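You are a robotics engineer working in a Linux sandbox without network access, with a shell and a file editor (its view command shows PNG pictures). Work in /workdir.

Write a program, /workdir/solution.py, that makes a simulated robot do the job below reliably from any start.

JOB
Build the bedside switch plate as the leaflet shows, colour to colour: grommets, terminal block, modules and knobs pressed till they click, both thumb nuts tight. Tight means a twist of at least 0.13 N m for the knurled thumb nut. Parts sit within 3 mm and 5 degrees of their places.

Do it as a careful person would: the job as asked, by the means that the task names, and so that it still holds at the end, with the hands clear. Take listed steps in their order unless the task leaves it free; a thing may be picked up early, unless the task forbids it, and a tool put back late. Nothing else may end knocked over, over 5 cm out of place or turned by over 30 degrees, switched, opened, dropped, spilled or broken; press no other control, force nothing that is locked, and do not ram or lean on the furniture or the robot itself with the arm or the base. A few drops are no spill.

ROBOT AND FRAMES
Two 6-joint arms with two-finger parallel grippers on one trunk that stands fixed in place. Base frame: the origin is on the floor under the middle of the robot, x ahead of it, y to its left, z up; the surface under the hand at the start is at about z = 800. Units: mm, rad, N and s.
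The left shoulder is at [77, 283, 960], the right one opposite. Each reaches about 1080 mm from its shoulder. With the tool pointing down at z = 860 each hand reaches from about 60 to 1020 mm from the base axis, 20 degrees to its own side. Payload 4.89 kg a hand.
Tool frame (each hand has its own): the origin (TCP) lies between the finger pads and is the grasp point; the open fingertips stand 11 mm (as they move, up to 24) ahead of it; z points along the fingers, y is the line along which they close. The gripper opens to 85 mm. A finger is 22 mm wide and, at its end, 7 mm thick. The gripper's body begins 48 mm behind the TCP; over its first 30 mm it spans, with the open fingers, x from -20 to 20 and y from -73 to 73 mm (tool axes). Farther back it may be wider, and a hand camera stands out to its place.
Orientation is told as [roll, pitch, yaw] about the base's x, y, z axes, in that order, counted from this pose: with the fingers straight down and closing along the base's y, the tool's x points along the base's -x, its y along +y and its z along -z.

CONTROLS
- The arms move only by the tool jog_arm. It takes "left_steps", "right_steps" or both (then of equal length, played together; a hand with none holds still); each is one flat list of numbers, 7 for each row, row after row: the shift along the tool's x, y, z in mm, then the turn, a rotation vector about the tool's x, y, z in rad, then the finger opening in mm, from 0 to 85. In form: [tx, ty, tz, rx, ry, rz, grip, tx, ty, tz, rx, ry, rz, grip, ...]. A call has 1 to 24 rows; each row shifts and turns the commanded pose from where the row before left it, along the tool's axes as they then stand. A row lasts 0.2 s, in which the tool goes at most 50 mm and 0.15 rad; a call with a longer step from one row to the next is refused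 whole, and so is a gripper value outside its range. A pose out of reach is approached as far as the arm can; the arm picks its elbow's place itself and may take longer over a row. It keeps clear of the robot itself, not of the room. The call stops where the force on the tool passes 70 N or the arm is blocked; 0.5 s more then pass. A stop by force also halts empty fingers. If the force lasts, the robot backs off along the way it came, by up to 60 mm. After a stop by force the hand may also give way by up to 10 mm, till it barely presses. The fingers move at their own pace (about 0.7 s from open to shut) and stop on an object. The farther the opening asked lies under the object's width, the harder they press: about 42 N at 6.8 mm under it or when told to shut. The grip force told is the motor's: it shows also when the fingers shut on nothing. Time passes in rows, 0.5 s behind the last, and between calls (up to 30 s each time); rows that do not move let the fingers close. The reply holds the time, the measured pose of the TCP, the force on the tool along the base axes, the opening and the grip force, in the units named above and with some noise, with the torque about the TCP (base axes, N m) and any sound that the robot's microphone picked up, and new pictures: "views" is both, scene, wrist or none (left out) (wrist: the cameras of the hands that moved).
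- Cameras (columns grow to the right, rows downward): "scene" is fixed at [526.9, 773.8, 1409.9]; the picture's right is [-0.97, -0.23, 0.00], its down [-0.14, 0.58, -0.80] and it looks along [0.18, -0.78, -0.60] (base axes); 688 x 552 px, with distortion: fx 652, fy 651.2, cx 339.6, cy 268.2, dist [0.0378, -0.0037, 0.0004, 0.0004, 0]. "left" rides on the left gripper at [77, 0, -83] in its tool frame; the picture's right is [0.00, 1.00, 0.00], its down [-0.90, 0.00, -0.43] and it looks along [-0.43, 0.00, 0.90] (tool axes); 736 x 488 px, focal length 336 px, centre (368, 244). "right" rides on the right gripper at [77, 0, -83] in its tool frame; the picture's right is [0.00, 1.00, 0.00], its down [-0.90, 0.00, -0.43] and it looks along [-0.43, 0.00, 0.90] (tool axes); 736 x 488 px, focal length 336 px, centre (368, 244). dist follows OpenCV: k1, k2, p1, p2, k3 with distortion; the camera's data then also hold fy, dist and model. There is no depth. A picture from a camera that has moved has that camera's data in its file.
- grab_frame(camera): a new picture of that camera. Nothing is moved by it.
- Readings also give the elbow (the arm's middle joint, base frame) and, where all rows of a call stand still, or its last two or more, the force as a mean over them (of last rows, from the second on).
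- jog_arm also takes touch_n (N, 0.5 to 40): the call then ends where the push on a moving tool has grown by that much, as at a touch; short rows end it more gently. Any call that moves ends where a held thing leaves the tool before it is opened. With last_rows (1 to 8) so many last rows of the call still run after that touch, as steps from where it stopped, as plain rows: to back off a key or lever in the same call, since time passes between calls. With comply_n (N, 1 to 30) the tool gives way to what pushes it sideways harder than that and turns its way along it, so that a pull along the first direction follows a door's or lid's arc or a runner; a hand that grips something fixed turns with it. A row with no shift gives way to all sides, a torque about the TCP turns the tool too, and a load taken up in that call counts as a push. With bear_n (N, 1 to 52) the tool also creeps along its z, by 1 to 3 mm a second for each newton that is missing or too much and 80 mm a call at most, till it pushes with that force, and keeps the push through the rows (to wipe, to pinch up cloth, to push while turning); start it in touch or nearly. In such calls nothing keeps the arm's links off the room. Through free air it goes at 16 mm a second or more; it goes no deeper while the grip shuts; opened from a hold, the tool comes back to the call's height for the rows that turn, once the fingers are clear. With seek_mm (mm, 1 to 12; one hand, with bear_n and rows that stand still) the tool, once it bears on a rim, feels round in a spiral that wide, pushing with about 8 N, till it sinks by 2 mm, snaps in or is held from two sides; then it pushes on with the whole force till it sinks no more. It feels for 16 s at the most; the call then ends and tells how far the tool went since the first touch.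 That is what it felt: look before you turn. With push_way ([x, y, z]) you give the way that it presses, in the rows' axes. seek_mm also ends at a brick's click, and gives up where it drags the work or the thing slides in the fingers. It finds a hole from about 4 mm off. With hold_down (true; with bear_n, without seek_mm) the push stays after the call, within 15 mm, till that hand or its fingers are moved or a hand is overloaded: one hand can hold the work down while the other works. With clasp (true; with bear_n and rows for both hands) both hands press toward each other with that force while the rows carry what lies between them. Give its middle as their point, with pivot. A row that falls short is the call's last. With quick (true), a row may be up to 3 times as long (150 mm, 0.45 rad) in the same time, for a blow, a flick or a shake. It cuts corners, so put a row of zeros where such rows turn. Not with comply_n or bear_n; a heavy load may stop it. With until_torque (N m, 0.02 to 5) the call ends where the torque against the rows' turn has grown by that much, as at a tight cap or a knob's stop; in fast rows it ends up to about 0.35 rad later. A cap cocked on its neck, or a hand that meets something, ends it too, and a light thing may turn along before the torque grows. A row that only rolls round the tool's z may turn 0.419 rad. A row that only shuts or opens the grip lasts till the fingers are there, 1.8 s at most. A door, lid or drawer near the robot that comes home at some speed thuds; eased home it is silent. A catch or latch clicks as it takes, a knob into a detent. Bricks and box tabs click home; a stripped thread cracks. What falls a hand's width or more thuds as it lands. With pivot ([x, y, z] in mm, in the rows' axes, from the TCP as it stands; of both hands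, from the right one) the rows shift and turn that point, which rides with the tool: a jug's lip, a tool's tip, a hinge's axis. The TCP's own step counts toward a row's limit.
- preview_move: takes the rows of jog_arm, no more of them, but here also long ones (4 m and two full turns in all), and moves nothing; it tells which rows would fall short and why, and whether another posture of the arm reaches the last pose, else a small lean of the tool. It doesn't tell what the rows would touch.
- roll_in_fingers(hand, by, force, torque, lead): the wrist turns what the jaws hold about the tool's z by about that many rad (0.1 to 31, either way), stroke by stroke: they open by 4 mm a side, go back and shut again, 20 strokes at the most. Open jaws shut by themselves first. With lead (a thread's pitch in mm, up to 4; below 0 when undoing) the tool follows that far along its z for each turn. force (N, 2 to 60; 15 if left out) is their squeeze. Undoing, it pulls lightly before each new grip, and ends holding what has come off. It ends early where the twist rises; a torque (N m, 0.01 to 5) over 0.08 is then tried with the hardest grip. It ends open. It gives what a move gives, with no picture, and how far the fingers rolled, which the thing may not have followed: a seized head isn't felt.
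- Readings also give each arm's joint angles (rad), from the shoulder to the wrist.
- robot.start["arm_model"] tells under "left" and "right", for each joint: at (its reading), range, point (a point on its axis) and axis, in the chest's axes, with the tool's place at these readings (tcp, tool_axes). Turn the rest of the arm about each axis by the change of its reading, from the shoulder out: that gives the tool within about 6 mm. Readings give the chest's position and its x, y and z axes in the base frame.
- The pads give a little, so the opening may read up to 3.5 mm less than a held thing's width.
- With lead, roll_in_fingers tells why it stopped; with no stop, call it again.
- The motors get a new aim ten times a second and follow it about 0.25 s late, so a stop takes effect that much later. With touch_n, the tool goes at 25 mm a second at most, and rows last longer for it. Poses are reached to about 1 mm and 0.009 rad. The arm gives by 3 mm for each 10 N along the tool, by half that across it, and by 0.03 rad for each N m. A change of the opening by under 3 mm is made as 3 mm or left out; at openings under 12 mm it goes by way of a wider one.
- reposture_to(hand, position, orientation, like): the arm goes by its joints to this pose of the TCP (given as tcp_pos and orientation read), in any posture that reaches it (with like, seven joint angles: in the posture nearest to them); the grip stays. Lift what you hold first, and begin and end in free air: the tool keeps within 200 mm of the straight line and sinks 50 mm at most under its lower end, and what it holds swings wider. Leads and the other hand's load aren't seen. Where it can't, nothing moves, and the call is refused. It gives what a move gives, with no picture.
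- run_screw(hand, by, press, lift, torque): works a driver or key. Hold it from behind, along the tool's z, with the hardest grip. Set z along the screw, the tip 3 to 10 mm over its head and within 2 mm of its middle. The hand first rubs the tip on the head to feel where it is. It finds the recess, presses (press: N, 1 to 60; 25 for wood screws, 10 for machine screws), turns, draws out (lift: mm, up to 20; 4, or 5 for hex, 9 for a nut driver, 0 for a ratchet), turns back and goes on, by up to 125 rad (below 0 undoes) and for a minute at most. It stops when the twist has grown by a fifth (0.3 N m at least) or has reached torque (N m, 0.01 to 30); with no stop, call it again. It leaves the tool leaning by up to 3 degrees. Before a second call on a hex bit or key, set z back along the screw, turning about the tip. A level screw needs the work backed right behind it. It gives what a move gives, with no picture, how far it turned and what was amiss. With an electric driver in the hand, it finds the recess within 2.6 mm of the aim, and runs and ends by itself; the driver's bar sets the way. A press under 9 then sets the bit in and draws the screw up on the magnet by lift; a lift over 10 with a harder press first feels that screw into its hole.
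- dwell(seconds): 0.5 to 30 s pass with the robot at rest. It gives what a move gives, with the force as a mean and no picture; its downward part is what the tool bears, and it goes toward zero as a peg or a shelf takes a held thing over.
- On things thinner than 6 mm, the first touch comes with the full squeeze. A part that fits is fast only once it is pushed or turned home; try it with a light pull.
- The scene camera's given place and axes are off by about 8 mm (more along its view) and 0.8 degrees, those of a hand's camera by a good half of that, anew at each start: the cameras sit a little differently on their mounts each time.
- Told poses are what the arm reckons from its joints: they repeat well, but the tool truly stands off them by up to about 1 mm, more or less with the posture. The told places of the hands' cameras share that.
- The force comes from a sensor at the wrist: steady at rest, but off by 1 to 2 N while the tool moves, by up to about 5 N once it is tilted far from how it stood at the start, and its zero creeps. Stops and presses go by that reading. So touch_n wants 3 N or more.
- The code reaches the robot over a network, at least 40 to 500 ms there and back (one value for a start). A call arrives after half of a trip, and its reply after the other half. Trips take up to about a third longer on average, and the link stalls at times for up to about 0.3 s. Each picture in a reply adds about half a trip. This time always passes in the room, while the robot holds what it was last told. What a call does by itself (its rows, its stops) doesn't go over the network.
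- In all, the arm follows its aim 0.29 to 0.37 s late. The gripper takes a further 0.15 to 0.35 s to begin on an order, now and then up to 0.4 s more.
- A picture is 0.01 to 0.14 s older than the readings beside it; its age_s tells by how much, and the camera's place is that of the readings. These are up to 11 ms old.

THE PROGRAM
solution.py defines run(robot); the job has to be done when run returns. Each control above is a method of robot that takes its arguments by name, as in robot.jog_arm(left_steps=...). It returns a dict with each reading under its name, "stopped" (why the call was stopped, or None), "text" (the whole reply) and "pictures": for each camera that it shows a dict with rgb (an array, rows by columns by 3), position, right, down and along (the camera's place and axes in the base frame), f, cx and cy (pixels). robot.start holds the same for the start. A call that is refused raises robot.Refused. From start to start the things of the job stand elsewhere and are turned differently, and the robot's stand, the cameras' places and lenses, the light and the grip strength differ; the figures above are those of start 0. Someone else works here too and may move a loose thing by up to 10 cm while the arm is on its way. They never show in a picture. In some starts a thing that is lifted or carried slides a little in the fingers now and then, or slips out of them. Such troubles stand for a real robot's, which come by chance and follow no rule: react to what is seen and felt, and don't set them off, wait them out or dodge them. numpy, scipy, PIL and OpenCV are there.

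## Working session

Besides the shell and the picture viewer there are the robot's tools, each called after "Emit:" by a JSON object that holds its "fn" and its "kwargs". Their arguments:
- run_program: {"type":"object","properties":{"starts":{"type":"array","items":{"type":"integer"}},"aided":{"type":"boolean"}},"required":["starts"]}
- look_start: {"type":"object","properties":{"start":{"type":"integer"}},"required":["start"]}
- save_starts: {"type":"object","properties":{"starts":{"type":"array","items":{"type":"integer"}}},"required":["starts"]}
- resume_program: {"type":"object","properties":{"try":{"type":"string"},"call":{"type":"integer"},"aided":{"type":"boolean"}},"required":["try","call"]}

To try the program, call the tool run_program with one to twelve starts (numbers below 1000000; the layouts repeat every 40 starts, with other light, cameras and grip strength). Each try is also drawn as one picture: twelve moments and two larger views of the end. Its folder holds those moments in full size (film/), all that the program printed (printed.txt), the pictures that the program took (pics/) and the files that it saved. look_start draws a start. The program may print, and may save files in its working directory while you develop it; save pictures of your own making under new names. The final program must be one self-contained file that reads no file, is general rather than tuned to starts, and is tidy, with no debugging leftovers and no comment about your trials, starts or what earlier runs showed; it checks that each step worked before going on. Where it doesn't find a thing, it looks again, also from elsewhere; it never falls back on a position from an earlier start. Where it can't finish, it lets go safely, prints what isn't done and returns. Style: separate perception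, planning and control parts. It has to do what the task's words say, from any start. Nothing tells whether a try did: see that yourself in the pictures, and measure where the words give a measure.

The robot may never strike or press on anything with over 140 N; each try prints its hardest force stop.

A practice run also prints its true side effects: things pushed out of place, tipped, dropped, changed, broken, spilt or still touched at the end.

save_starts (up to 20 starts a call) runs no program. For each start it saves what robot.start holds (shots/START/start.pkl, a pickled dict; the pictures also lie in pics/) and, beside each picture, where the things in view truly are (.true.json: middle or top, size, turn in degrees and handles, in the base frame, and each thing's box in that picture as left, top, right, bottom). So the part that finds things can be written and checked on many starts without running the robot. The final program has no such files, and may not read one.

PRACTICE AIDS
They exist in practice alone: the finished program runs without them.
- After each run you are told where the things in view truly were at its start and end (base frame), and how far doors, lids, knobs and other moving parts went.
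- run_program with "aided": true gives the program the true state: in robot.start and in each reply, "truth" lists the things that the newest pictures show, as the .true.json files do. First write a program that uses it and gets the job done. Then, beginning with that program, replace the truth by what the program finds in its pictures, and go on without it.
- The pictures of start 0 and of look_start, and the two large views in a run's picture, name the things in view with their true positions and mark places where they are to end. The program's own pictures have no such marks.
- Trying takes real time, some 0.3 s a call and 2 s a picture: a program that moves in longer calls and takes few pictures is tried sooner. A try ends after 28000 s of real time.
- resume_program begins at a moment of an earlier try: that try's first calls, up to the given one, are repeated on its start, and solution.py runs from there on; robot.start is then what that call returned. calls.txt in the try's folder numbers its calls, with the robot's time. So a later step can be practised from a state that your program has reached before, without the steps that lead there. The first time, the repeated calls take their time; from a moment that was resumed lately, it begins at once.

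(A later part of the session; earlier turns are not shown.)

View /workdir/pics/m0.png

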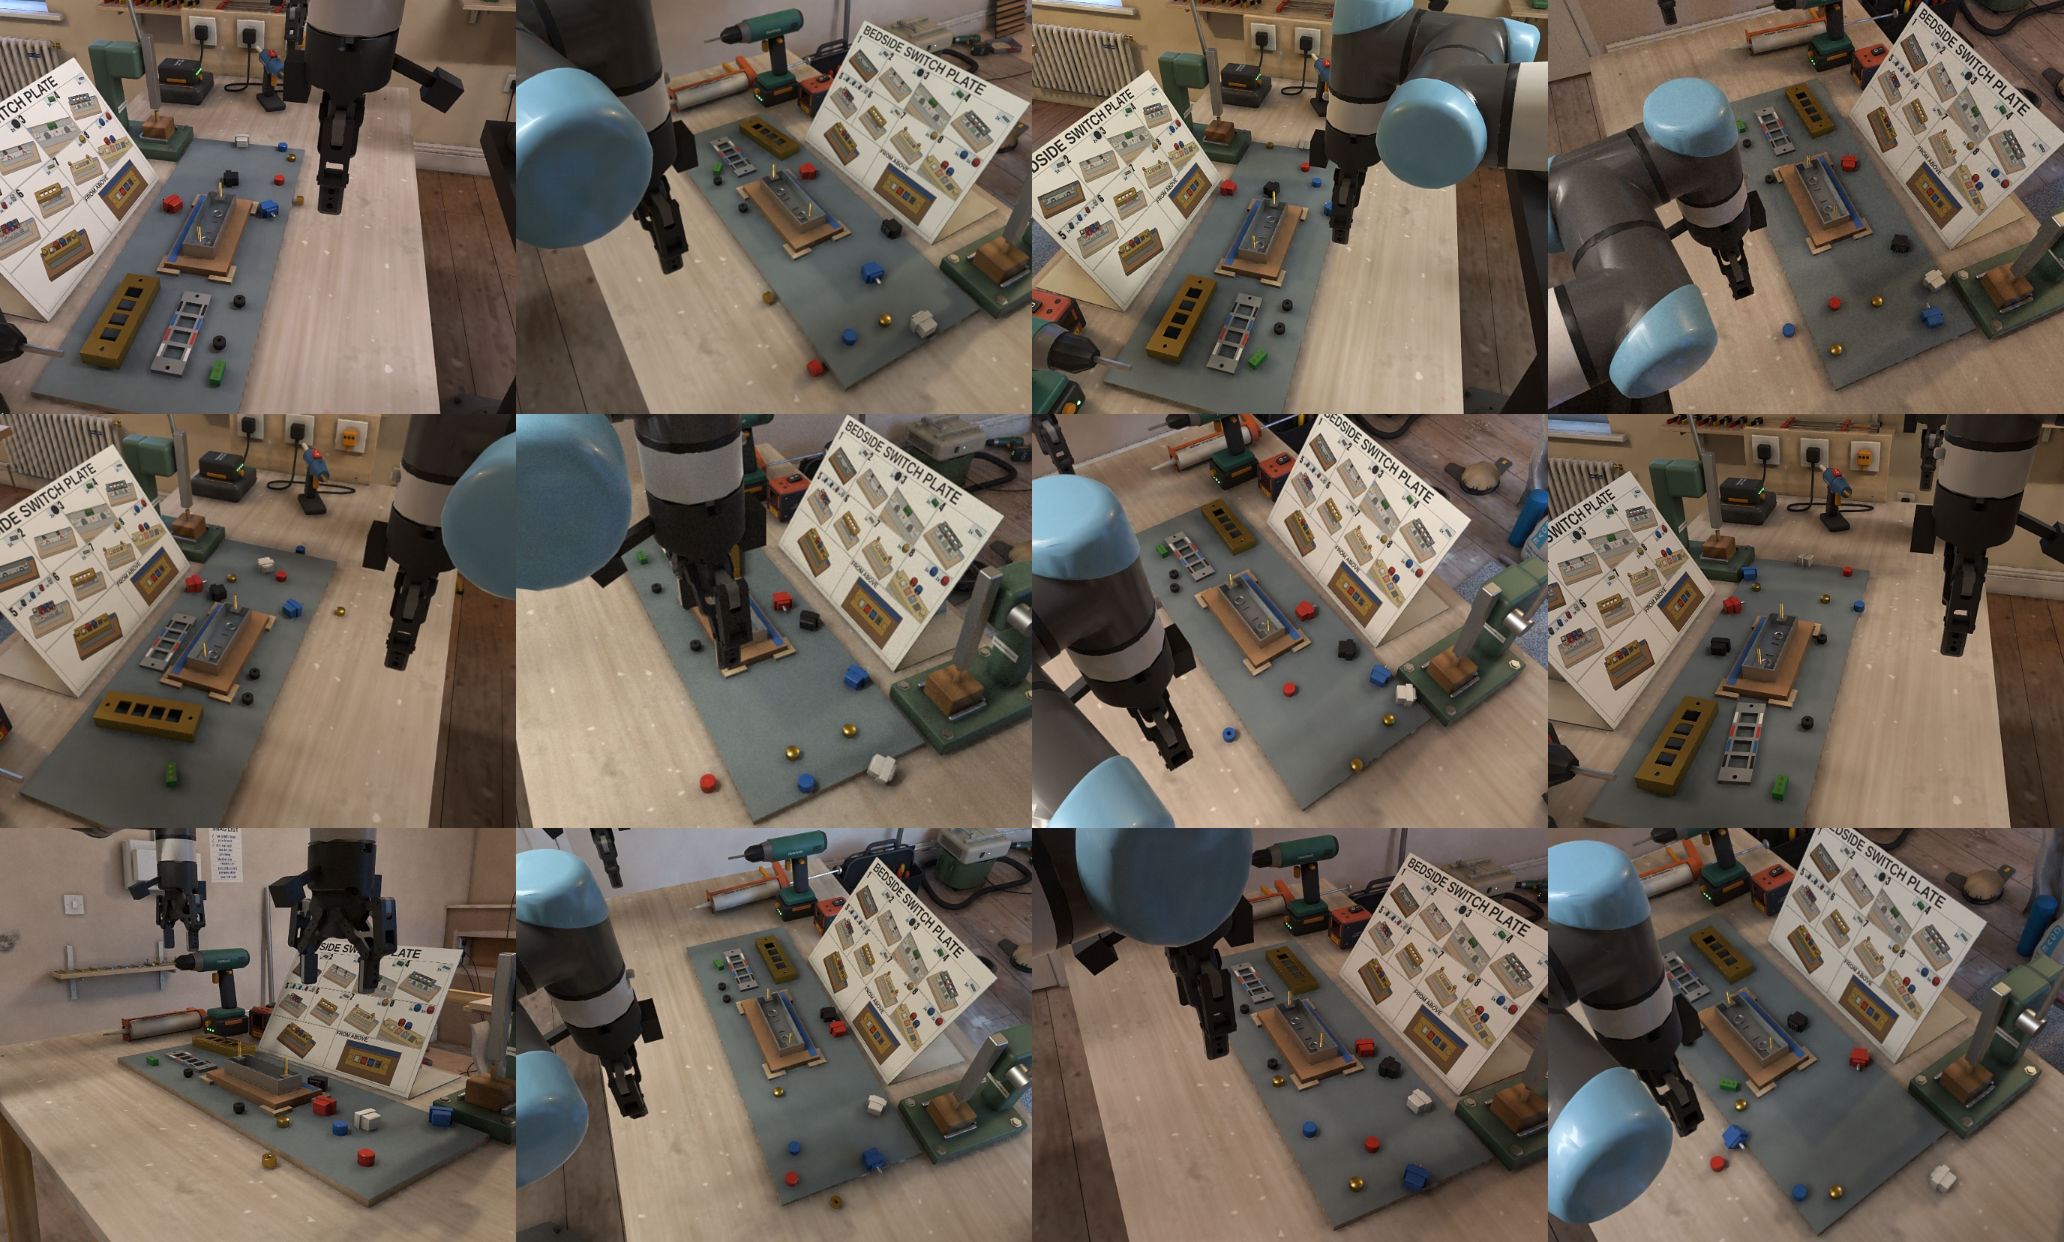

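```bash
cd /workdir; cat > tab2.py <<'E'
import json,glob,pickle,collections
D=collections.defaultdict(list)
for s in range(40):
    th={}
    for c in ['scene','left','right']:
        for t in json.load(open(f'shots/{s}/pics/000_{c}.true.json'))['things']:
            th[(t['name'],tuple(t.get('centre',t.get('top',[]))))]=t
    for k in sorted(th):
        t=th[k]; D[t['name']].append((s,t))
for n,l in D.items():
    print('##',n,len(l))
    if 'size' not in l[0][1]: print(l[0][1]); continue
    if any(w in n for w in ['gun','drill','board']): print(l[0][1]);continue
    print(' | '.join(f"{s}:{t['centre'][0]:.0f},{t['centre'][1]:.0f},{t['centre'][2]:.0f} y{t['yaw']:.0f} t{t['tilt']}" for s,t in l))
E
python3 tab2.py
```

```text
## arbor press ram 7
{'name': 'arbor press ram', 'centre': [975.0, -230.0, 990.0], 'moves': 'slides', 'axis': [0.0, 0.0, -1.0], 'now': -0.0, 'shut_open': [0.0, 40.0], 'box': [393, 462, 416, 488]}
## blue dimmer knob 40
0:673,-255,820 y-131 t0 | 1:773,-258,820 y105 t0 | 2:637,-173,820 y29 t0 | 3:585,-245,808 y-23 t0 | 4:814,-440,808 y-154 t0 | 5:706,-356,820 y36 t0 | 6:639,-96,808 y44 t180 | 7:671,-203,820 y-30 t0 | 8:676,-179,820 y26 t0 | 9:777,-135,820 y12 t0 | 10:712,-61,820 y76 t0 | 11:636,-306,820 y-106 t0 | 12:714,-139,820 y68 t0 | 13:772,-247,820 y-135 t0 | 14:632,-236,808 y-98 t180 | 15:864,-285,811 y-156 t90 | 16:555,-299,811 y-88 t90 | 17:645,-278,820 y20 t0 | 18:815,-333,820 y103 t0 | 19:541,-141,808 y-74 t0 | 20:774,-296,820 y142 t0 | 21:679,-190,820 y73 t0 | 22:689,-267,808 y175 t180 | 23:623,-136,820 y-84 t0 | 24:694,-295,811 y176 t90 | 25:680,-287,820 y-73 t0 | 26:715,-50,820 y-82 t0 | 27:742,-287,820 y-179 t0 | 28:695,-269,820 y173 t0 | 29:524,-84,808 y-160 t0 | 30:738,-293,808 y56 t0 | 31:697,-328,811 y98 t88 | 32:736,-225,820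 y144 t0 | 33:690,-255,820 y-138 t0 | 34:732,-363,820 y-11 t0 | 35:626,-169,808 y-59 t0 | 36:591,-218,820 y13 t0 | 37:795,-154,820 y129 t0 | 38:749,-246,820 y118 t0 | 39:721,-112,820 y-43 t0
## blue dimmer module 40
0:656,4,824 y-54 t90 | 1:883,-182,824 y82 t90 | 2:584,-85,824 y140 t90 | 3:832,-320,824 y-100 t90 | 4:758,-210,824 y58 t90 | 5:877,-223,824 y-158 t90 | 6:929,-157,824 y-156 t90 | 7:936,-281,824 y157 t90 | 8:831,-249,824 y-145 t90 | 9:903,-210,824 y92 t90 | 10:816,-204,824 y-140 t90 | 11:610,-171,820 y179 t90 | 12:831,-157,824 y32 t90 | 13:973,-305,824 y34 t90 | 14:851,-198,824 y-126 t90 | 15:955,-258,824 y128 t90 | 16:770,-295,834 y-90 t0 | 17:814,-341,813 y-81 t120 | 18:925,-345,824 y157 t90 | 19:719,-201,824 y-77 t90 | 20:847,-171,824 y83 t90 | 21:752,-153,824 y67 t90 | 22:963,-186,824 y151 t90 | 23:777,-306,824 y-144 t90 | 24:785,-205,824 y-168 t90 | 25:898,-259,824 y-168 t90 | 26:673,-15,824 y-5 t90 | 27:840,-336,824 y-47 t90 | 28:831,-286,824 y-98 t90 | 29:822,-106,824 y-147 t90 | 30:832,-118,824 y-20 t90 | 31:919,-277,824 y179 t90 | 32:931,-254,824 y131 t90 | 33:852,-222,824 y128 t90 | 34:931,-338,824 y-4 t90 | 35:901,-306,824 y130 t90 | 36:476,27,824 y-116 t90 | 37:913,-135,824 y92 t90 | 38:979,-246,824 y-54 t90 | 39:857,-168,824 y121 t90
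## brass faceplate 40
0:825,315,824 y-90 t0 | 1:935,277,824 y-80 t0 | 2:775,265,824 y-90 t0 | 3:828,240,824 y92 t0 | 4:891,129,824 y9 t0 | 5:823,197,824 y67 t0 | 6:894,341,824 y87 t0 | 7:875,215,824 y-90 t0 | 8:791,298,824 y98 t0 | 9:925,365,824 y-90 t0 | 10:875,365,824 y-90 t0 | 11:825,215,824 y-90 t0 | 12:875,315,824 y-90 t0 | 13:925,265,824 y-90 t0 | 14:875,265,824 y-90 t0 | 15:1013,120,824 y96 t0 | 16:775,215,824 y-90 t0 | 17:775,265,824 y-90 t0 | 18:925,215,824 y-90 t0 | 19:817,387,824 y-92 t0 | 20:875,265,824 y-90 t0 | 21:825,315,824 y-90 t0 | 22:925,265,824 y-90 t0 | 23:825,265,824 y-90 t0 | 24:821,341,824 y-105 t0 | 25:910,166,824 y-80 t0 | 26:875,365,824 y-90 t0 | 27:875,215,824 y-90 t0 | 28:789,253,824 y85 t0 | 29:775,315,824 y-90 t0 | 30:825,315,824 y-90 t0 | 31:906,185,824 y38 t0 | 32:875,315,824 y-90 t0 | 33:825,315,824 y-90 t0 | 34:875,215,824 y-90 t0 | 35:875,265,824 y-90 t0 | 36:675,365,824 y-90 t0 | 37:858,344,824 y-97 t0 | 38:934,253,824 y-63 t0 | 39:875,365,824 y-90 t0
## charger module 40
0:759,-91,824 y-164 t90 | 1:986,-109,824 y-1 t90 | 2:732,-114,824 y-13 t90 | 3:852,-171,824 y57 t90 | 4:921,-201,824 y-139 t90 | 5:871,-72,824 y-138 t90 | 6:909,-80,824 y140 t90 | 7:901,-9,824 y94 t90 | 8:782,-28,824 y22 t90 | 9:974,142,824 y-100 t90 | 10:904,2,824 y-62 t90 | 11:840,-36,824 y15 t90 | 12:829,-67,824 y-109 t90 | 13:952,11,824 y133 t90 | 14:849,-108,824 y-102 t90 | 15:1013,-67,824 y19 t90 | 16:788,-93,824 y-38 t90 | 17:770,-103,824 y-21 t90 | 18:899,-188,824 y-148 t90 | 19:807,186,824 y138 t90 | 20:802,-123,824 y94 t90 | 21:855,56,824 y34 t90 | 22:971,85,824 y-170 t90 | 23:845,-5,824 y115 t90 | 24:735,-72,824 y97 t90 | 25:917,-129,824 y106 t90 | 26:893,109,824 y-174 t90 | 27:919,-40,824 y-160 t90 | 28:716,-97,824 y115 t90 | 29:833,112,824 y-14 t90 | 30:729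,-54,824 y-103 t90 | 31:894,-207,824 y-59 t90 | 32:914,16,824 y-78 t90 | 33:878,-22,824 y-76 t90 | 34:891,-69,824 y-45 t90 | 35:911,62,824 y-43 t90 | 36:718,15,824 y146 t90 | 37:888,-42,824 y41 t90 | 38:973,19,824 y34 t90 | 39:782,-10,824 y-156 t90
## earth terminal block 40
0:659,377,819 y-91 t0 | 1:779,234,819 y-129 t0 | 2:628,307,819 y-113 t0 | 3:660,255,819 y-90 t0 | 4:811,207,819 y120 t0 | 5:660,255,819 y-90 t0 | 6:736,358,819 y93 t0 | 7:710,255,819 y-90 t0 | 8:610,305,819 y-90 t0 | 9:782,396,819 y103 t0 | 10:710,405,819 y-90 t0 | 11:658,-74,819 y-52 t0 | 12:710,355,819 y-90 t0 | 13:760,305,819 y-90 t0 | 14:709,253,819 y91 t0 | 15:810,355,819 y-90 t0 | 16:599,196,819 y-119 t0 | 17:635,296,819 y86 t0 | 18:760,255,819 y-90 t0 | 19:610,405,819 y-90 t0 | 20:710,305,819 y-90 t0 | 21:662,183,819 y136 t0 | 22:761,277,819 y-148 t0 | 23:651,273,819 y-111 t0 | 24:668,176,819 y91 t0 | 25:710,255,819 y-90 t0 | 26:710,405,819 y-90 t0 | 27:710,255,819 y-90 t0 | 28:611,150,819 y45 t0 | 29:606,337,819 y-99 t0 | 30:660,355,819 y-90 t0 | 31:759,31,819 y11 t0 | 32:727,350,819 y85 t0 | 33:660,355,819 y-90 t0 | 34:710,255,819 y-90 t0 | 35:701,119,819 y-51 t0 | 36:510,405,819 y-90 t0 | 37:706,182,819 y74 t0 | 38:757,28,819 y-99 t0 | 39:705,191,819 y116 t0
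## glue gun switch 14
{'name': 'glue gun switch', 'centre': [750.0, -520.0, 949.0], 'handles': [[754.0, -528.0, 955.0]], 'moves': 'turns', 'axis': [0.87, 0.5, 0.0], 'pivot': [750.0, -520.0, 946.0], 'now': -8.0, 'shut_open': [-8.0, 8.0], 'box': [0, 316, 58, 360]}
## glue gun trigger 11
{'name': 'glue gun trigger', 'centre': [741.0, -505.0, 885.0], 'handles': [[737.0, -499.0, 885.0]], 'moves': 'slides', 'axis': [0.5, -0.87, 0.0], 'now': -0.0, 'shut_open': [0.0, 12.0]}
## grey grid frame 40
0:730,315,816 y-90 t0 | 1:830,265,816 y-90 t0 | 2:680,265,816 y-90 t0 | 3:730,215,816 y-90 t0 | 4:949,-42,816 y-87 t0 | 5:730,215,816 y-90 t0 | 6:780,315,816 y-90 t0 | 7:787,186,816 y99 t0 | 8:680,265,816 y-90 t0 | 9:830,365,816 y-90 t0 | 10:780,365,816 y-90 t0 | 11:730,215,816 y-90 t0 | 12:780,315,816 y-90 t0 | 13:830,265,816 y-90 t0 | 14:780,265,816 y-90 t0 | 15:880,315,816 y-90 t0 | 16:680,215,816 y-90 t0 | 17:680,265,816 y-90 t0 | 18:830,215,816 y-90 t0 | 19:677,335,816 y-96 t0 | 20:780,265,816 y-90 t0 | 21:730,315,816 y-90 t0 | 22:830,265,816 y-90 t0 | 23:730,265,816 y-90 t0 | 24:730,315,816 y-90 t0 | 25:780,215,816 y-90 t0 | 26:780,365,816 y-90 t0 | 27:780,215,816 y-90 t0 | 28:671,261,816 y81 t0 | 29:699,287,816 y-88 t0 | 30:730,315,816 y-90 t0 | 31:960,-40,816 y-92 t0 | 32:780,315,816 y-90 t0 | 33:730,315,816 y-90 t0 | 34:780,215,816 y-90 t0 | 35:780,265,816 y-90 t0 | 36:580,365,816 y-90 t0 | 37:780,315,816 y-90 t0 | 38:830,265,816 y-90 t0 | 39:780,365,816 y-90 t0
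## knurled thumb nut 80
0:604,-63,809 y90 t90 | 0:645,-213,819 y-135 t0 | 1:702,-121,809 y-82 t89 | 1:841,-262,819 y-67 t0 | 2:594,-298,819 y-59 t0 | 2:794,-302,819 y150 t0 | 3:647,-312,819 y-107 t0 | 3:754,-260,819 y83 t0 | 4:673,-252,807 y-58 t0 | 4:917,-265,819 y122 t0 | 5:713,-304,819 y-125 t0 | 5:807,-307,819 y-15 t0 | 6:783,-264,819 y52 t0 | 6:880,-233,819 y-125 t0 | 7:745,-217,819 y154 t0 | 7:903,-230,819 y93 t0 | 8:542,-172,807 y-165 t180 | 8:625,-106,819 y-163 t0 | 9:792,-12,819 y25 t0 | 9:810,-247,807 y44 t180 | 10:709,59,819 y-74 t0 | 10:729,-178,819 y-62 t0 | 11:651,-120,819 y-14 t0 | 11:680,-339,819 y101 t0 | 12:688,-230,819 y44 t0 | 12:748,-72,819 y119 t0 | 13:757,-70,819 y82 t0 | 13:834,-263,819 y15 t0 | 14:647,-136,807 y-59 t180 | 14:758,-97,819 y140 t0 | 15:755,-175,807 y58 t0 | 15:802,6,819 y3 t0 | 16:647,-360,819 y147 t0 | 16:761,-336,819 y-128 t0 | 17:648,-181,819 y-150 t0 | 17:750,-292,819 y160 t0 | 18:721,-263,819 y59 t0 | 18:877,-284,819 y-168 t0 | 19:586,-87,819 y24 t0 | 19:742,-162,819 y20 t0 | 20:748,-171,819 y95 t0 | 20:941,-212,819 y-61 t0 | 21:568,-137,807 y177 t0 | 21:894,-259,819 y178 t0 | 22:760,-125,819 y-90 t0 | 22:762,-203,819 y32 t0 | 23:664,-225,819 y3 t0 | 23:764,-208,819 y115 t0 | 24:699,-233,819 y90 t0 | 24:864,-135,819 y-177 t0 | 25:705,-102,819 y-134 t0 | 25:739,-255,819 y138 t0 | 26:651,-116,807 y127 t0 | 26:705,52,819 y61 t0 | 27:674,-147,819 y46 t0 | 27:686,-259,819 y-36 t0 | 28:666,-162,819 y-22 t0 | 28:740,-239,819 y160 t0 | 29:551,-199,809 y-88 t90 | 29:731,-156,819 y-1 t0 | 30:690,-154,819 y-108 t0 | 30:875,-242,819 y20 t0 | 31:672,-294,807 y-34 t0 | 31:870,-396,819 y-54 t0 | 32:681,-114,819 y-79 t0 | 32:742,-57,819 y136 t0 | 33:645,-210,819 y-136 t0 | 33:755,-147,819 y-129 t0 | 34:637,-250,807 y-176 t0 | 34:698,-83,819 y169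 t0 | 35:782,-301,819 y149 t0 | 35:853,-283,819 y172 t0 | 36:454,-126,807 y-91 t0 | 36:749,-202,819 y-115 t0 | 37:650,-48,809 y92 t88 | 37:711,-161,819 y159 t0 | 38:766,-295,819 y112 t0 | 38:955,-294,819 y116 t0 | 39:679,-141,819 y-36 t0 | 39:681,19,819 y-143 t0
## red dimmer knob 40
0:657,-113,820 y7 t0 | 1:699,-270,811 y94 t90 | 2:678,-228,820 y-84 t0 | 3:680,-235,820 y-110 t0 | 4:818,-307,820 y-179 t0 | 5:588,-289,808 y-133 t0 | 6:771,-87,820 y-79 t0 | 7:718,-339,820 y21 t0 | 8:635,-262,820 y89 t0 | 9:751,-187,820 y86 t0 | 10:787,-128,820 y-130 t0 | 11:564,-182,808 y34 t0 | 12:656,-184,808 y-67 t0 | 13:784,-291,820 y28 t0 | 14:771,-303,820 y41 t0 | 15:728,-99,808 y1 t0 | 16:575,-237,820 y38 t0 | 17:668,-340,808 y-6 t0 | 18:770,-264,820 y-43 t0 | 19:613,-209,820 y-104 t0 | 20:707,-298,820 y175 t0 | 21:703,-259,820 y58 t0 | 22:810,-289,820 y-94 t0 | 23:717,-348,811 y-7 t90 | 24:640,-84,820 y141 t0 | 25:627,-265,808 y-96 t0 | 26:723,-90,820 y125 t0 | 27:722,-352,820 y64 t0 | 28:618,-313,820 y69 t0 | 29:682,-282,813 y-54 t47 | 30:583,-113,808 y-3 t0 | 31:759,-357,820 y-85 t0 | 32:626,-154,808 y-96 t0 | 33:600,-182,808 y-91 t0 | 34:697,-190,820 y-100 t0 | 35:738,-293,820 y-130 t0 | 36:582,-41,820 y48 t0 | 37:750,-250,820 y-159 t0 | 38:797,-180,820 y159 t0 | 39:651,-101,808 y-155 t0
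## red dimmer module 40
0:856,21,824 y155 t90 | 1:949,119,824 y165 t90 | 2:837,-91,824 y178 t90 | 3:849,57,824 y-118 t90 | 4:976,-215,824 y43 t90 | 5:851,-7,824 y76 t90 | 6:903,40,824 y179 t90 | 7:922,-147,824 y42 t90 | 8:718,-110,824 y-170 t90 | 9:976,100,824 y-94 t90 | 10:893,73,824 y-108 t90 | 11:872,-177,824 y43 t90 | 12:899,37,824 y15 t90 | 13:944,-90,824 y176 t90 | 14:922,-66,824 y99 t90 | 15:865,-44,824 y-71 t90 | 16:797,-188,824 y125 t90 | 17:690,-125,834 y-90 t0 | 18:952,-25,824 y-12 t90 | 19:816,116,824 y-52 t90 | 20:897,15,824 y163 t90 | 21:886,-77,824 y-178 t90 | 22:864,-122,824 y-148 t90 | 23:842,-120,824 y152 t90 | 24:850,105,824 y-164 t90 | 25:898,-31,824 y-116 t90 | 26:900,35,824 y-97 t90 | 27:829,-157,824 y118 t90 | 28:825,-139,824 y17 t90 | 29:819,-42,824 y-124 t90 | 30:839,120,824 y-73 t90 | 31:951,-203,824 y72 t90 | 32:890,72,824 y96 t90 | 33:841,93,824 y122 t90 | 34:898,0,824 y-58 t90 | 35:777,-113,824 y46 t90 | 36:718,128,824 y-23 t90 | 37:790,-75,834 y-90 t0 | 38:840,-125,834 y-90 t0 | 39:902,48,824 y127 t90
## rocker switch module 40
0:774,-259,824 y103 t90 | 1:887,-300,824 y-90 t90 | 2:702,-330,820 y-101 t90 | 3:872,-266,824 y-80 t90 | 4:863,-331,824 y-52 t90 | 5:813,-382,819 y-103 t104 | 6:935,-215,824 y153 t90 | 7:824,-367,824 y-164 t90 | 8:725,-190,824 y-98 t90 | 9:962,-108,824 y-134 t90 | 10:904,-88,824 y-172 t90 | 11:828,-423,812 y100 t90 | 12:880,-263,824 y-9 t90 | 13:908,-316,824 y157 t90 | 14:818,-316,824 y-172 t90 | 15:1021,-242,824 y120 t90 | 16:596,-153,824 y42 t90 | 17:612,-66,824 y-2 t90 | 18:731,-122,824 y19 t90 | 19:802,-188,824 y13 t90 | 20:876,-332,818 y-86 t75 | 21:787,-259,824 y-43 t90 | 22:766,-71,824 y166 t90 | 23:823,-305,824 y168 t90 | 24:890,-225,824 y55 t90 | 25:932,-337,824 y25 t90 | 26:832,-76,824 y-152 t90 | 27:801,-251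,824 y-127 t90 | 28:737,-306,824 y174 t90 | 29:827,-223,824 y-80 t90 | 30:782,-97,824 y-146 t90 | 31:758,-180,824 y-49 t90 | 32:892,-138,824 y145 t90 | 33:874,-124,824 y-135 t90 | 34:907,-258,824 y0 t90 | 35:928,-173,824 y-117 t90 | 36:683,-191,824 y-168 t90 | 37:931,-214,824 y-69 t90 | 38:872,-224,824 y35 t90 | 39:912,-104,824 y175 t90
## rubber cable grommet 80
0:660,245,820 y-90 t0 | 0:670,329,820 y-89 t0 | 1:760,195,820 y-90 t0 | 1:767,91,820 y-83 t0 | 2:610,195,820 y-90 t0 | 2:610,245,820 y-90 t0 | 3:656,197,820 y-103 t0 | 3:668,80,820 y-29 t0 | 4:760,40,820 y170 t0 | 4:769,-16,820 y-154 t0 | 5:655,143,820 y97 t0 | 5:666,-38,820 y164 t0 | 6:710,245,820 y-90 t0 | 6:726,280,820 y-172 t0 | 7:701,135,820 y177 t0 | 7:723,-77,820 y95 t0 | 8:601,-23,820 y-150 t0 | 8:628,185,820 y65 t0 | 9:767,272,820 y6 t0 | 9:768,316,820 y37 t0 | 10:717,101,820 y56 t0 | 10:729,275,820 y-100 t0 | 11:651,56,820 y78 t0 | 11:677,244,820 y-126 t0 | 12:702,81,820 y178 t0 | 12:714,178,820 y129 t0 | 13:760,111,820 y-172 t0 | 13:761,263,820 y-52 t0 | 14:708,210,820 y127 t0 | 14:717,52,820 y149 t0 | 15:810,245,820 y-90 t0 | 15:810,295,820 y-90 t0 | 16:618,-49,820 y-65 t0 | 16:620,104,820 y-165 t0 | 17:610,245,820 y-90 t0 | 17:620,114,820 y-12 t0 | 18:760,110,820 y6 t0 | 18:776,195,820 y38 t0 | 19:610,295,820 y-90 t0 | 19:617,235,820 y98 t0 | 20:709,259,820 y139 t0 | 20:710,195,820 y-90 t0 | 21:663,134,820 y-173 t0 | 21:683,324,820 y5 t0 | 22:758,145,820 y25 t0 | 22:760,195,820 y-90 t0 | 23:652,159,820 y14 t0 | 23:660,115,820 y117 t0 | 24:660,221,820 y47 t0 | 24:661,271,820 y149 t0 | 25:710,195,820 y-90 t0 | 25:734,123,820 y-8 t0 | 26:704,233,820 y21 t0 | 26:704,361,820 y39 t0 | 27:704,107,820 y20 t0 | 27:715,208,820 y110 t0 | 28:601,299,820 y-92 t0 | 28:610,245,820 y-90 t0 | 29:600,238,820 y116 t0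 | 29:610,295,820 y-90 t0 | 30:660,295,820 y-90 t0 | 30:684,227,820 y-6 t0 | 31:799,81,820 y124 t0 | 31:799,149,820 y136 t0 | 32:703,261,820 y112 t0 | 32:712,92,820 y18 t0 | 33:660,295,820 y-90 t0 | 33:664,146,820 y-177 t0 | 34:713,102,820 y-135 t0 | 34:714,33,820 y179 t0 | 35:725,324,820 y64 t0 | 35:727,250,820 y-76 t0 | 36:508,239,820 y-142 t0 | 36:514,196,820 y-123 t0 | 37:710,245,820 y-90 t0 | 37:726,300,820 y124 t0 | 38:757,262,820 y146 t0 | 38:760,195,820 y-90 t0 | 39:704,140,820 y33 t0 | 39:726,305,820 y-118 t0
## drill driver chuck 21
{'name': 'drill driver chuck', 'centre': [937.0, 460.0, 1007.0], 'moves': 'turns', 'axis': [1.0, 0.0, 0.0], 'pivot': [980.0, 460.0, 1007.0], 'now': -0.0, 'shut_open': [0.0, 360.0]}
## mounted steel back box 20
1:850,40,851 y-90 t0 | 2:700,40,851 y-90 t0 | 3:750,-10,851 y-90 t0 | 4:850,-60,851 y-90 t0 | 6:800,90,851 y-90 t0 | 8:700,40,851 y-90 t0 | 11:750,-10,851 y-90 t0 | 14:800,40,851 y-90 t0 | 17:700,40,851 y-90 t0 | 22:850,40,851 y-90 t0 | 25:800,-10,851 y-90 t0 | 26:800,140,851 y-90 t0 | 27:800,-10,851 y-90 t0 | 30:750,90,851 y-90 t0 | 31:850,-60,851 y-90 t0 | 32:800,90,851 y-90 t0 | 34:800,-10,851 y-90 t0 | 35:800,40,851 y-90 t0 | 37:800,90,851 y-90 t0 | 39:800,140,851 y-90 t0
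## switch kit board 13
{'name': 'switch kit board', 'centre': [860.0, 40.0, 810.0], 'size': [720.0, 280.0, 20.0], 'yaw': -90.0, 'tilt': 0, 'foot_top_z': [800.0, 820.0], 'box': [273, 292, 736, 434]}
## glue gun 4
{'name': 'glue gun', 'centre': [736.0, -596.0, 873.0], 'size': [60.0, 165.0, 145.0], 'yaw': -150.0, 'tilt': 0, 'foot_top_z': [800.0, 945.0], 'box': [66, 232, 210, 347]}
## drill driver trigger 3
{'name': 'drill driver trigger', 'centre': [882.0, 560.0, 959.0], 'handles': [[875.0, 560.0, 959.0]], 'moves': 'slides', 'axis': [1.0, 0.0, 0.0], 'now': -0.0, 'shut_open': [0.0, 8.0]}
## fluted dowel 1
{'name': 'fluted dowel', 'centre': [1025.0, -330.0, 882.0], 'moves': 'slides', 'axis': [0.0, 0.0, -1.0], 'now': 0.0, 'shut_open': [0.0, 25.0], 'box': [336, 444, 345, 469]}
## drill driver 2
{'name': 'drill driver', 'centre': [895.0, 510.0, 944.0], 'size': [66.0, 174.0, 182.0], 'yaw': 90.0, 'tilt': 180, 'foot_top_z': [852.0, 1035.0]}
## drill driver direction switch 1
{'name': 'drill driver direction switch', 'centre': [962.0, 506.0, 974.0], 'moves': 'slides', 'axis': [0.0, 1.0, 0.0], 'now': 0.0, 'shut_open': [0.0, 8.0]}
```

```bash
mkdir -p /workdir/dev; cd /workdir; cat > dev/base.py <<'E'
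import numpy as np, cv2, math, pickle, os
from scipy.spatial.transform import Rotation as Rot
R0=np.diag([-1.,1,-1])
def rot(v): return Rot.from_rotvec(v).as_matrix()
def rotvec(R): return Rot.from_matrix(R).as_rotvec()
def Rz(a): return rot([0,0,a])
def Ry(a): return rot([0,a,0])
def Rx(a): return rot([a,0,0])
def ori(o): return Rz(o[2])@Ry(o[1])@Rx(o[0])@R0
def A(*a): return np.array(a,float)
class Hand:
    def __init__(s,robot,name):
        s.r=robot; s.n=name; s.g=85.; s.take(robot.start); s.g=min(85,s.w)
    def take(s,r):
        n=s.n; s.last=r
        s.p=np.array(r[n+'_tcp_pos'],float); s.R=ori(r[n+'_orientation']); s.w=r[n+'_gripper_width']; s.f=np.array(r[n+'_wrist_force']); s.q=r[n+'_joint angles']
        return r
    def rows(s,p,R,g,step=45,ang=0.14,p0=None,R0_=None):
        p0=s.p if p0 is None else p0; Ra=s.R if R0_ is None else R0_
        rv=rotvec(Ra.T@R); n=max(1,int(math.ceil(max(np.linalg.norm(p-p0)/step,np.linalg.norm(rv)/ang))))
        out=[]
        for i in range(n):
            Ri=Ra@rot(rv*i/n)
            out.append(list(Ri.T@(p-p0)/n)+list(rv/n)+[g])
        return out
    def jog(s,rows,**k):
        for i in range(0,len(rows),24):
            r=s.take(s.r.jog_arm(**{s.n+'_steps':[float(x) for row in rows[i:i+24] for x in row]},**k))
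            if r['stopped']: print('STOP',s.n,r['stopped']); break
        return r
    def go(s,p,R=None,g=None,step=45,**k):
        if g is not None: s.g=g
        return s.jog(s.rows(np.array(p,float),s.R if R is None else R,s.g,step),**k)
    def pic(s): return s.r.grab_frame(camera=s.n)
def show(r,tag=''):
    print('--',tag); print(r['text'])
E
cat > dev/e1.py <<'E'
def run(robot):
    print(os.getcwd(), os.listdir('.'), os.path.exists('/workdir/dev'))
    print(robot.start['truth'])
    L=Hand(robot,'left'); R=Hand(robot,'right')
    for y in (200,90,-20):
      for (x,z) in ((900,1130),(850,1030)):
        r=L.go([x,y,z],Ry(-0.55)@R0,views='wrist')
        print(L.p,r['left_orientation'])
    r=L.go([800,90,1050],Ry(-0.4)@R0,views='wrist')
    show(r)
    r=L.go([750,90,1000],R0,views='wrist')
    r=L.go([790,90,940],Ry(0.44)@R0,views='wrist')
    r=L.go([750,90,930],R0,views='wrist')
    r=L.go([750,315,930],R0,views='wrist')
    r=L.go([800,315,900],Ry(0.44)@R0,views='wrist')
    r=L.go([740,315,870],Ry(0.44)@R0,views='wrist')
    r=L.go([680,330,870],R0,views='wrist')
    r=L.go([600,330,1050],R0)
    for p in ([856,21],[759,-91],[656,4],[774,-259],[650,-230],[620,-80]):
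        R.go([R.p[0],R.p[1],960],R0)
        R.go([p[0],p[1],960],R0)
        r=R.go([p[0],p[1],880],R0,views='wrist')
        print(R.p)
    R.go([R.p[0],R.p[1],1000],R0)
E
cat dev/base.py dev/e1.py > solution.py
```

```text
(no output)
```

Emit:
{"fn": "run_program", "kwargs": {"starts": [0], "aided": true}}

```text
start 0: the program ran to its end; ended at 64 s after 34 calls; force stops 0; side effects: none; picture: runs/004_start0/film.png
truly, at the start (base frame, mm): grey grid frame middle [730.0, 315.0, 816.0], turned -90.0 degrees; brass faceplate middle [825.0, 315.0, 824.0], turned -90.0 degrees; rubber cable grommet middle [660.0, 245.0, 820.0], turned -90.0 degrees; rubber cable grommet middle [670.0, 329.0, 820.0], turned -89.0 degrees; earth terminal block middle [659.0, 377.0, 819.0], turned -91.0 degrees; rocker switch module middle [774.0, -259.0, 824.0], turned 103.0 degrees; red dimmer module middle [856.0, 21.0, 824.0], turned 155.0 degrees; blue dimmer module middle [656.0, 4.0, 824.0], turned -54.0 degrees; charger module middle [759.0, -91.0, 824.0], turned -164.0 degrees; knurled thumb nut middle [604.0, -63.0, 809.0], turned 90.0 degrees; red dimmer knob middle [657.0, -113.0, 820.0], turned 7.0 degrees; knurled thumb nut middle [645.0, -213.0, 819.0], turned -135.0 degrees; blue dimmer knob middle [673.0, -255.0, 820.0], turned -131.0 degrees; glue gun switch middle [750.0, -520.0, 949.0], turned to -8.0 degrees (shut -8.0, open 8.0); glue gun trigger middle [741.0, -505.0, 885.0], slid to -0.0 (shut 0.0, open 12.0); arbor press ram middle [975.0, -230.0, 990.0], slid to -0.0 (shut 0.0, open 40.0)
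truly, at the end (base frame, mm): grey grid frame middle [730.0, 315.0, 816.0], turned -90.0 degrees; brass faceplate middle [825.0, 315.0, 824.0], turned -90.0 degrees; rubber cable grommet middle [660.0, 245.0, 820.0], turned -90.0 degrees; rubber cable grommet middle [670.0, 329.0, 820.0], turned -89.0 degrees; earth terminal block middle [659.0, 377.0, 819.0], turned -91.0 degrees; rocker switch module middle [774.0, -259.0, 824.0], turned 103.0 degrees; red dimmer module middle [856.0, 21.0, 824.0], turned 155.0 degrees; blue dimmer module middle [656.0, 4.0, 824.0], turned -54.0 degrees; charger module middle [759.0, -91.0, 824.0], turned -164.0 degrees; knurled thumb nut middle [604.0, -63.0, 809.0], turned 90.0 degrees; red dimmer knob middle [657.0, -113.0, 820.0], turned 7.0 degrees; knurled thumb nut middle [645.0, -213.0, 819.0], turned -135.0 degrees; blue dimmer knob middle [673.0, -255.0, 820.0], turned -131.0 degrees; mounted steel back box middle [750.0, 90.0, 851.0], turned -90.0 degrees; switch kit board middle [760.0, 90.0, 810.0], turned -90.0 degrees; drill driver chuck middle [837.0, 510.0, 1007.0], turned to -0.0 degrees (shut 0.0, open 360.0)
truly, parts that move: glue gun switch turns from -8 (shut) to 8 (open) degrees: -8 at the start, -8 to -8 on the way, -8 at the end; glue gun trigger slides from 0 (shut) to 12 (open) mm: -0 at the start, -0 to -0 on the way, -0 at the end; arbor press ram slides from 0 (shut) to 40 (open) mm: -0 at the start, -0 to -0 on the way, -0 at the end; arbor press lever turns from 0 (shut) to 100 (open) degrees: -0 at the start, -0 to -0 on the way, -0 at the end; drill driver chuck turns from 0 (shut) to 360 (open) degrees: -0 at the start, -0 to -0 on the way, -0 at the end; drill driver battery release button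 slides from 0 (shut) to 4 (open) mm: -0 at the start, -0 to -0 on the way, -0 at the end; fluted dowel slides from 0 (shut) to 25 (open) mm: 0 at the start, 0 to 0 on the way, 0 at the end
foot_top_z': [812.0, 836.0]}, {'name': 'charger module', 'centre': [759.0, -91.0, 824.0], 'size': [24.0, 34.0, 32.0], 'yaw': -164.0, 'tilt': 90, 'foot_top_z': [812.0, 836.0]}, {'name': 'knurled thumb nut', 'centre': [604.0, -63.0, 809.0], 'size': [19.0, 19.0, 14.0], 'yaw': 90.0, 'tilt': 90, 'foot_top_z': [798.0, 820.0]}, {'name': 'red dimmer knob', 'centre': [657.0, -113.0, 820.0], 'size': [22.0, 22.0, 16.0], 'yaw': 7.0, 'tilt': 0, 'foot_top_z': [812.0, 828.0]}, {'name': 'knurled thumb nut', 'centre': [645.0, -213.0, 819.0], 'size': [19.0, 19.0, 14.0], 'yaw': -135.0, 'tilt': 0, 'foot_top_z': [812.0, 826.0]}, {'name': 'blue dimmer knob', 'centre': [673.0, -255.0, 820.0], 'size': [22.0, 22.0, 16.0], 'yaw': -131.0, 'tilt': 0, 'foot_top_z': [812.0, 828.0]}, {'name': 'glue gun switch', 'centre': [750.0, -520.0, 949.0], 'handles': [[754.0, -528.0, 955.0]], 'moves': 'turns', 'axis': [0.87, 0.5, 0.0], 'pivot': [750.0, -520.0, 946.0], 'now': -8.0, 'shut_open': [-8.0, 8.0]}, {'name': 'glue gun trigger', 'centre': [741.0, -505.0, 885.0], 'handles': [[737.0, -499.0, 885.0]], 'moves': 'slides', 'axis': [0.5, -0.87, 0.0], 'now': -0.0, 'shut_open': [0.0, 12.0]}, {'name': 'arbor press ram', 'centre': [975.0, -230.0, 990.0], 'moves': 'slides', 'axis': [0.0, 0.0, -1.0], 'now': -0.0, 'shut_open': [0.0, 40.0]}]
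[ 900.   199.  1130.1] [0.0, -0.548, 0.003]
[ 849.6  201.3 1029.6] [-0.002, -0.555, 0.002]
[ 899.7   89.3 1129.7] [0.004, -0.543, -0.005]
[ 850.1   90.  1030.1] [0.002, -0.557, -0.007]
[ 902.3  -19.3 1130. ] [-0.001, -0.546, 0.005]
[ 849.2  -20.6 1030.4] [-0.004, -0.552, 0.005]
-- 
time: 13.9
left_tcp_pos: [800.4, 90.3, 1049.8]
left_orientation: [-0.005, -0.401, -0.003]
left_wrist_force: [-0.1, 0.7, 0.6]
left_torque: [-0.05, 0.02, 0.0]
left_gripper_width: 85.1
left_grasp_force: 0.1
left_joint angles: [0.284, 0.586, 0.0, 1.187, 2.164, 1.676, 0.258]
left_elbow: [283.9, 347.0, 1314.0]
right_tcp_pos: [657.5, -268.9, 1059.9]
right_orientation: [0.001, 0.002, 0.0]
right_wrist_force: [0.4, 1.2, -0.1]
right_torque: [-0.16, 0.04, 0.01]
right_gripper_width: 85.1
right_grasp_force: 0.0
right_joint angles: [0.028, 0.276, 0.0, 1.466, 1.742, 1.569, 0.028]
right_elbow: [175.1, -410.0, 1369.0]
left joints allow a turn about the tool's z of: [3.316, -2.793]
chest position: [-0.1, 0.2, 959.9]
chest axes: [[1.0, 0.0001, 0.0], [-0.0001, 1.0, 0.0], [0.0, 0.0, 1.0]]
[856.3  20.8 880.5]
[759.4 -90.8 881.2]
[656.1   4.3 880.5]
[ 773.6 -258.4  879.2]
[ 649.3 -229.3  881.2]
[620.3 -79.1 880.7]
```

```bash
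cd /workdir; ls runs/004_start0 runs/004_start0/pics; head -c 600 runs/004_start0/printed.txt; cat runs/004_start0/calls.txt | cut -c1-200 | head -20
```

```text
runs/004_start0:
calls.txt
film
film.png
pics
printed.txt
solution.py

runs/004_start0/pics:
000_left.json
000_left.png
000_right.json
000_right.png
000_scene.json
000_scene.png
001_left.json
001_left.png
002_left.json
002_left.png
003_left.json
003_left.png
005_left.json
005_left.png
006_left.json
006_left.png
007_left.json
007_left.png
009_left.json
009_left.png
010_left.json
010_left.png
011_left.json
011_left.png
013_left.json
013_left.png
014_left.json
014_left.png
015_left.json
015_left.png
017_left.json
017_left.png
018_left.json
018_left.png
023_right.json
023_right.png
027_right.json
027_right.png
031_right.json
031_right.png
035_right.json
035_right.png
038_right.json
038_right.png
042_right.json
042_right.png
/workdir/runs/004_start0 ['.link', 'solution.py', 'printed.txt', 'pics'] True
[{'name': 'grey grid frame', 'centre': [730.0, 315.0, 816.0], 'size': [150.0, 46.0, 8.0], 'yaw': -90.0, 'tilt': 0, 'foot_top_z': [812.0, 820.0]}, {'name': 'brass faceplate', 'centre': [825.0, 315.0, 824.0], 'size': [160.0, 56.0, 24.0], 'yaw': -90.0, 'tilt': 0, 'foot_top_z': [812.0, 836.0]}, {'name': 'rubber cable grommet', 'centre': [660.0, 245.0, 820.0], 'size': [19.0, 19.0, 16.0], 'yaw': -90.0, 'tilt': 0, 'foot_top_z': [812.0, 828.0]}, {'name': 'rubber cable grommet', 'centre': [670.0, 329.0, 820.0], 'size': [19.0,1 2.7 s jog_arm
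2 4.5 s jog_arm
3 6.4 s jog_arm
4 8.2 s jog_arm
5 10.4 s jog_arm
6 12.2 s jog_arm
7 13.9 s jog_arm
8 15.7 s jog_arm
9 18.0 s jog_arm
10 19.9 s jog_arm
11 23.0 s jog_arm
12 25.1 s jog_arm
13 26.7 s jog_arm
14 29.5 s jog_arm
15 31.7 s jog_arm
16 33.5 s jog_arm
17 36.4 s jog_arm
18 37.9 s jog_arm
19 39.3 s jog_arm
20 41.2 s jog_arm
```

```bash
cd /workdir; cat > dev/mont.py <<'E'
import sys,cv2,numpy as np
# usage: mont.py out cols scale [crop x0,y0,x1,y1|-] [rot] files...
out,cols,sc,crop,rot=sys.argv[1],int(sys.argv[2]),float(sys.argv[3]),sys.argv[4],int(sys.argv[5])
ims=[]
for f in sys.argv[6:]:
    im=cv2.imread(f)
    if crop!='-':
        a=list(map(int,crop.split(','))); im=im[a[1]:a[3],a[0]:a[2]]
    if rot: im=im[::-1,::-1].copy()
    im=cv2.resize(im,None,fx=sc,fy=sc,interpolation=cv2.INTER_CUBIC if sc>1 else cv2.INTER_AREA)
    cv2.putText(im,f.split('/')[-1][:-4],(3,12),0,0.45,(0,255,255),1)
    ims.append(im)
h=max(i.shape[0] for i in ims); w=max(i.shape[1] for i in ims)
ims=[np.pad(i,((0,h-i.shape[0]),(0,w-i.shape[1]),(0,0))) for i in ims]
while len(ims)%cols: ims.append(np.zeros_like(ims[0]))
cv2.imwrite(out,np.vstack([np.hstack(ims[i:i+cols]) for i in range(0,len(ims),cols)]))
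E
P=runs/004_start0/pics; python3 dev/mont.py pics/a.png 2 1.3 - 1 $P/001_left.png $P/002_left.png $P/003_left.png $P/005_left.png $P/006_left.png $P/007_left.png
```

```text
(no output)
```

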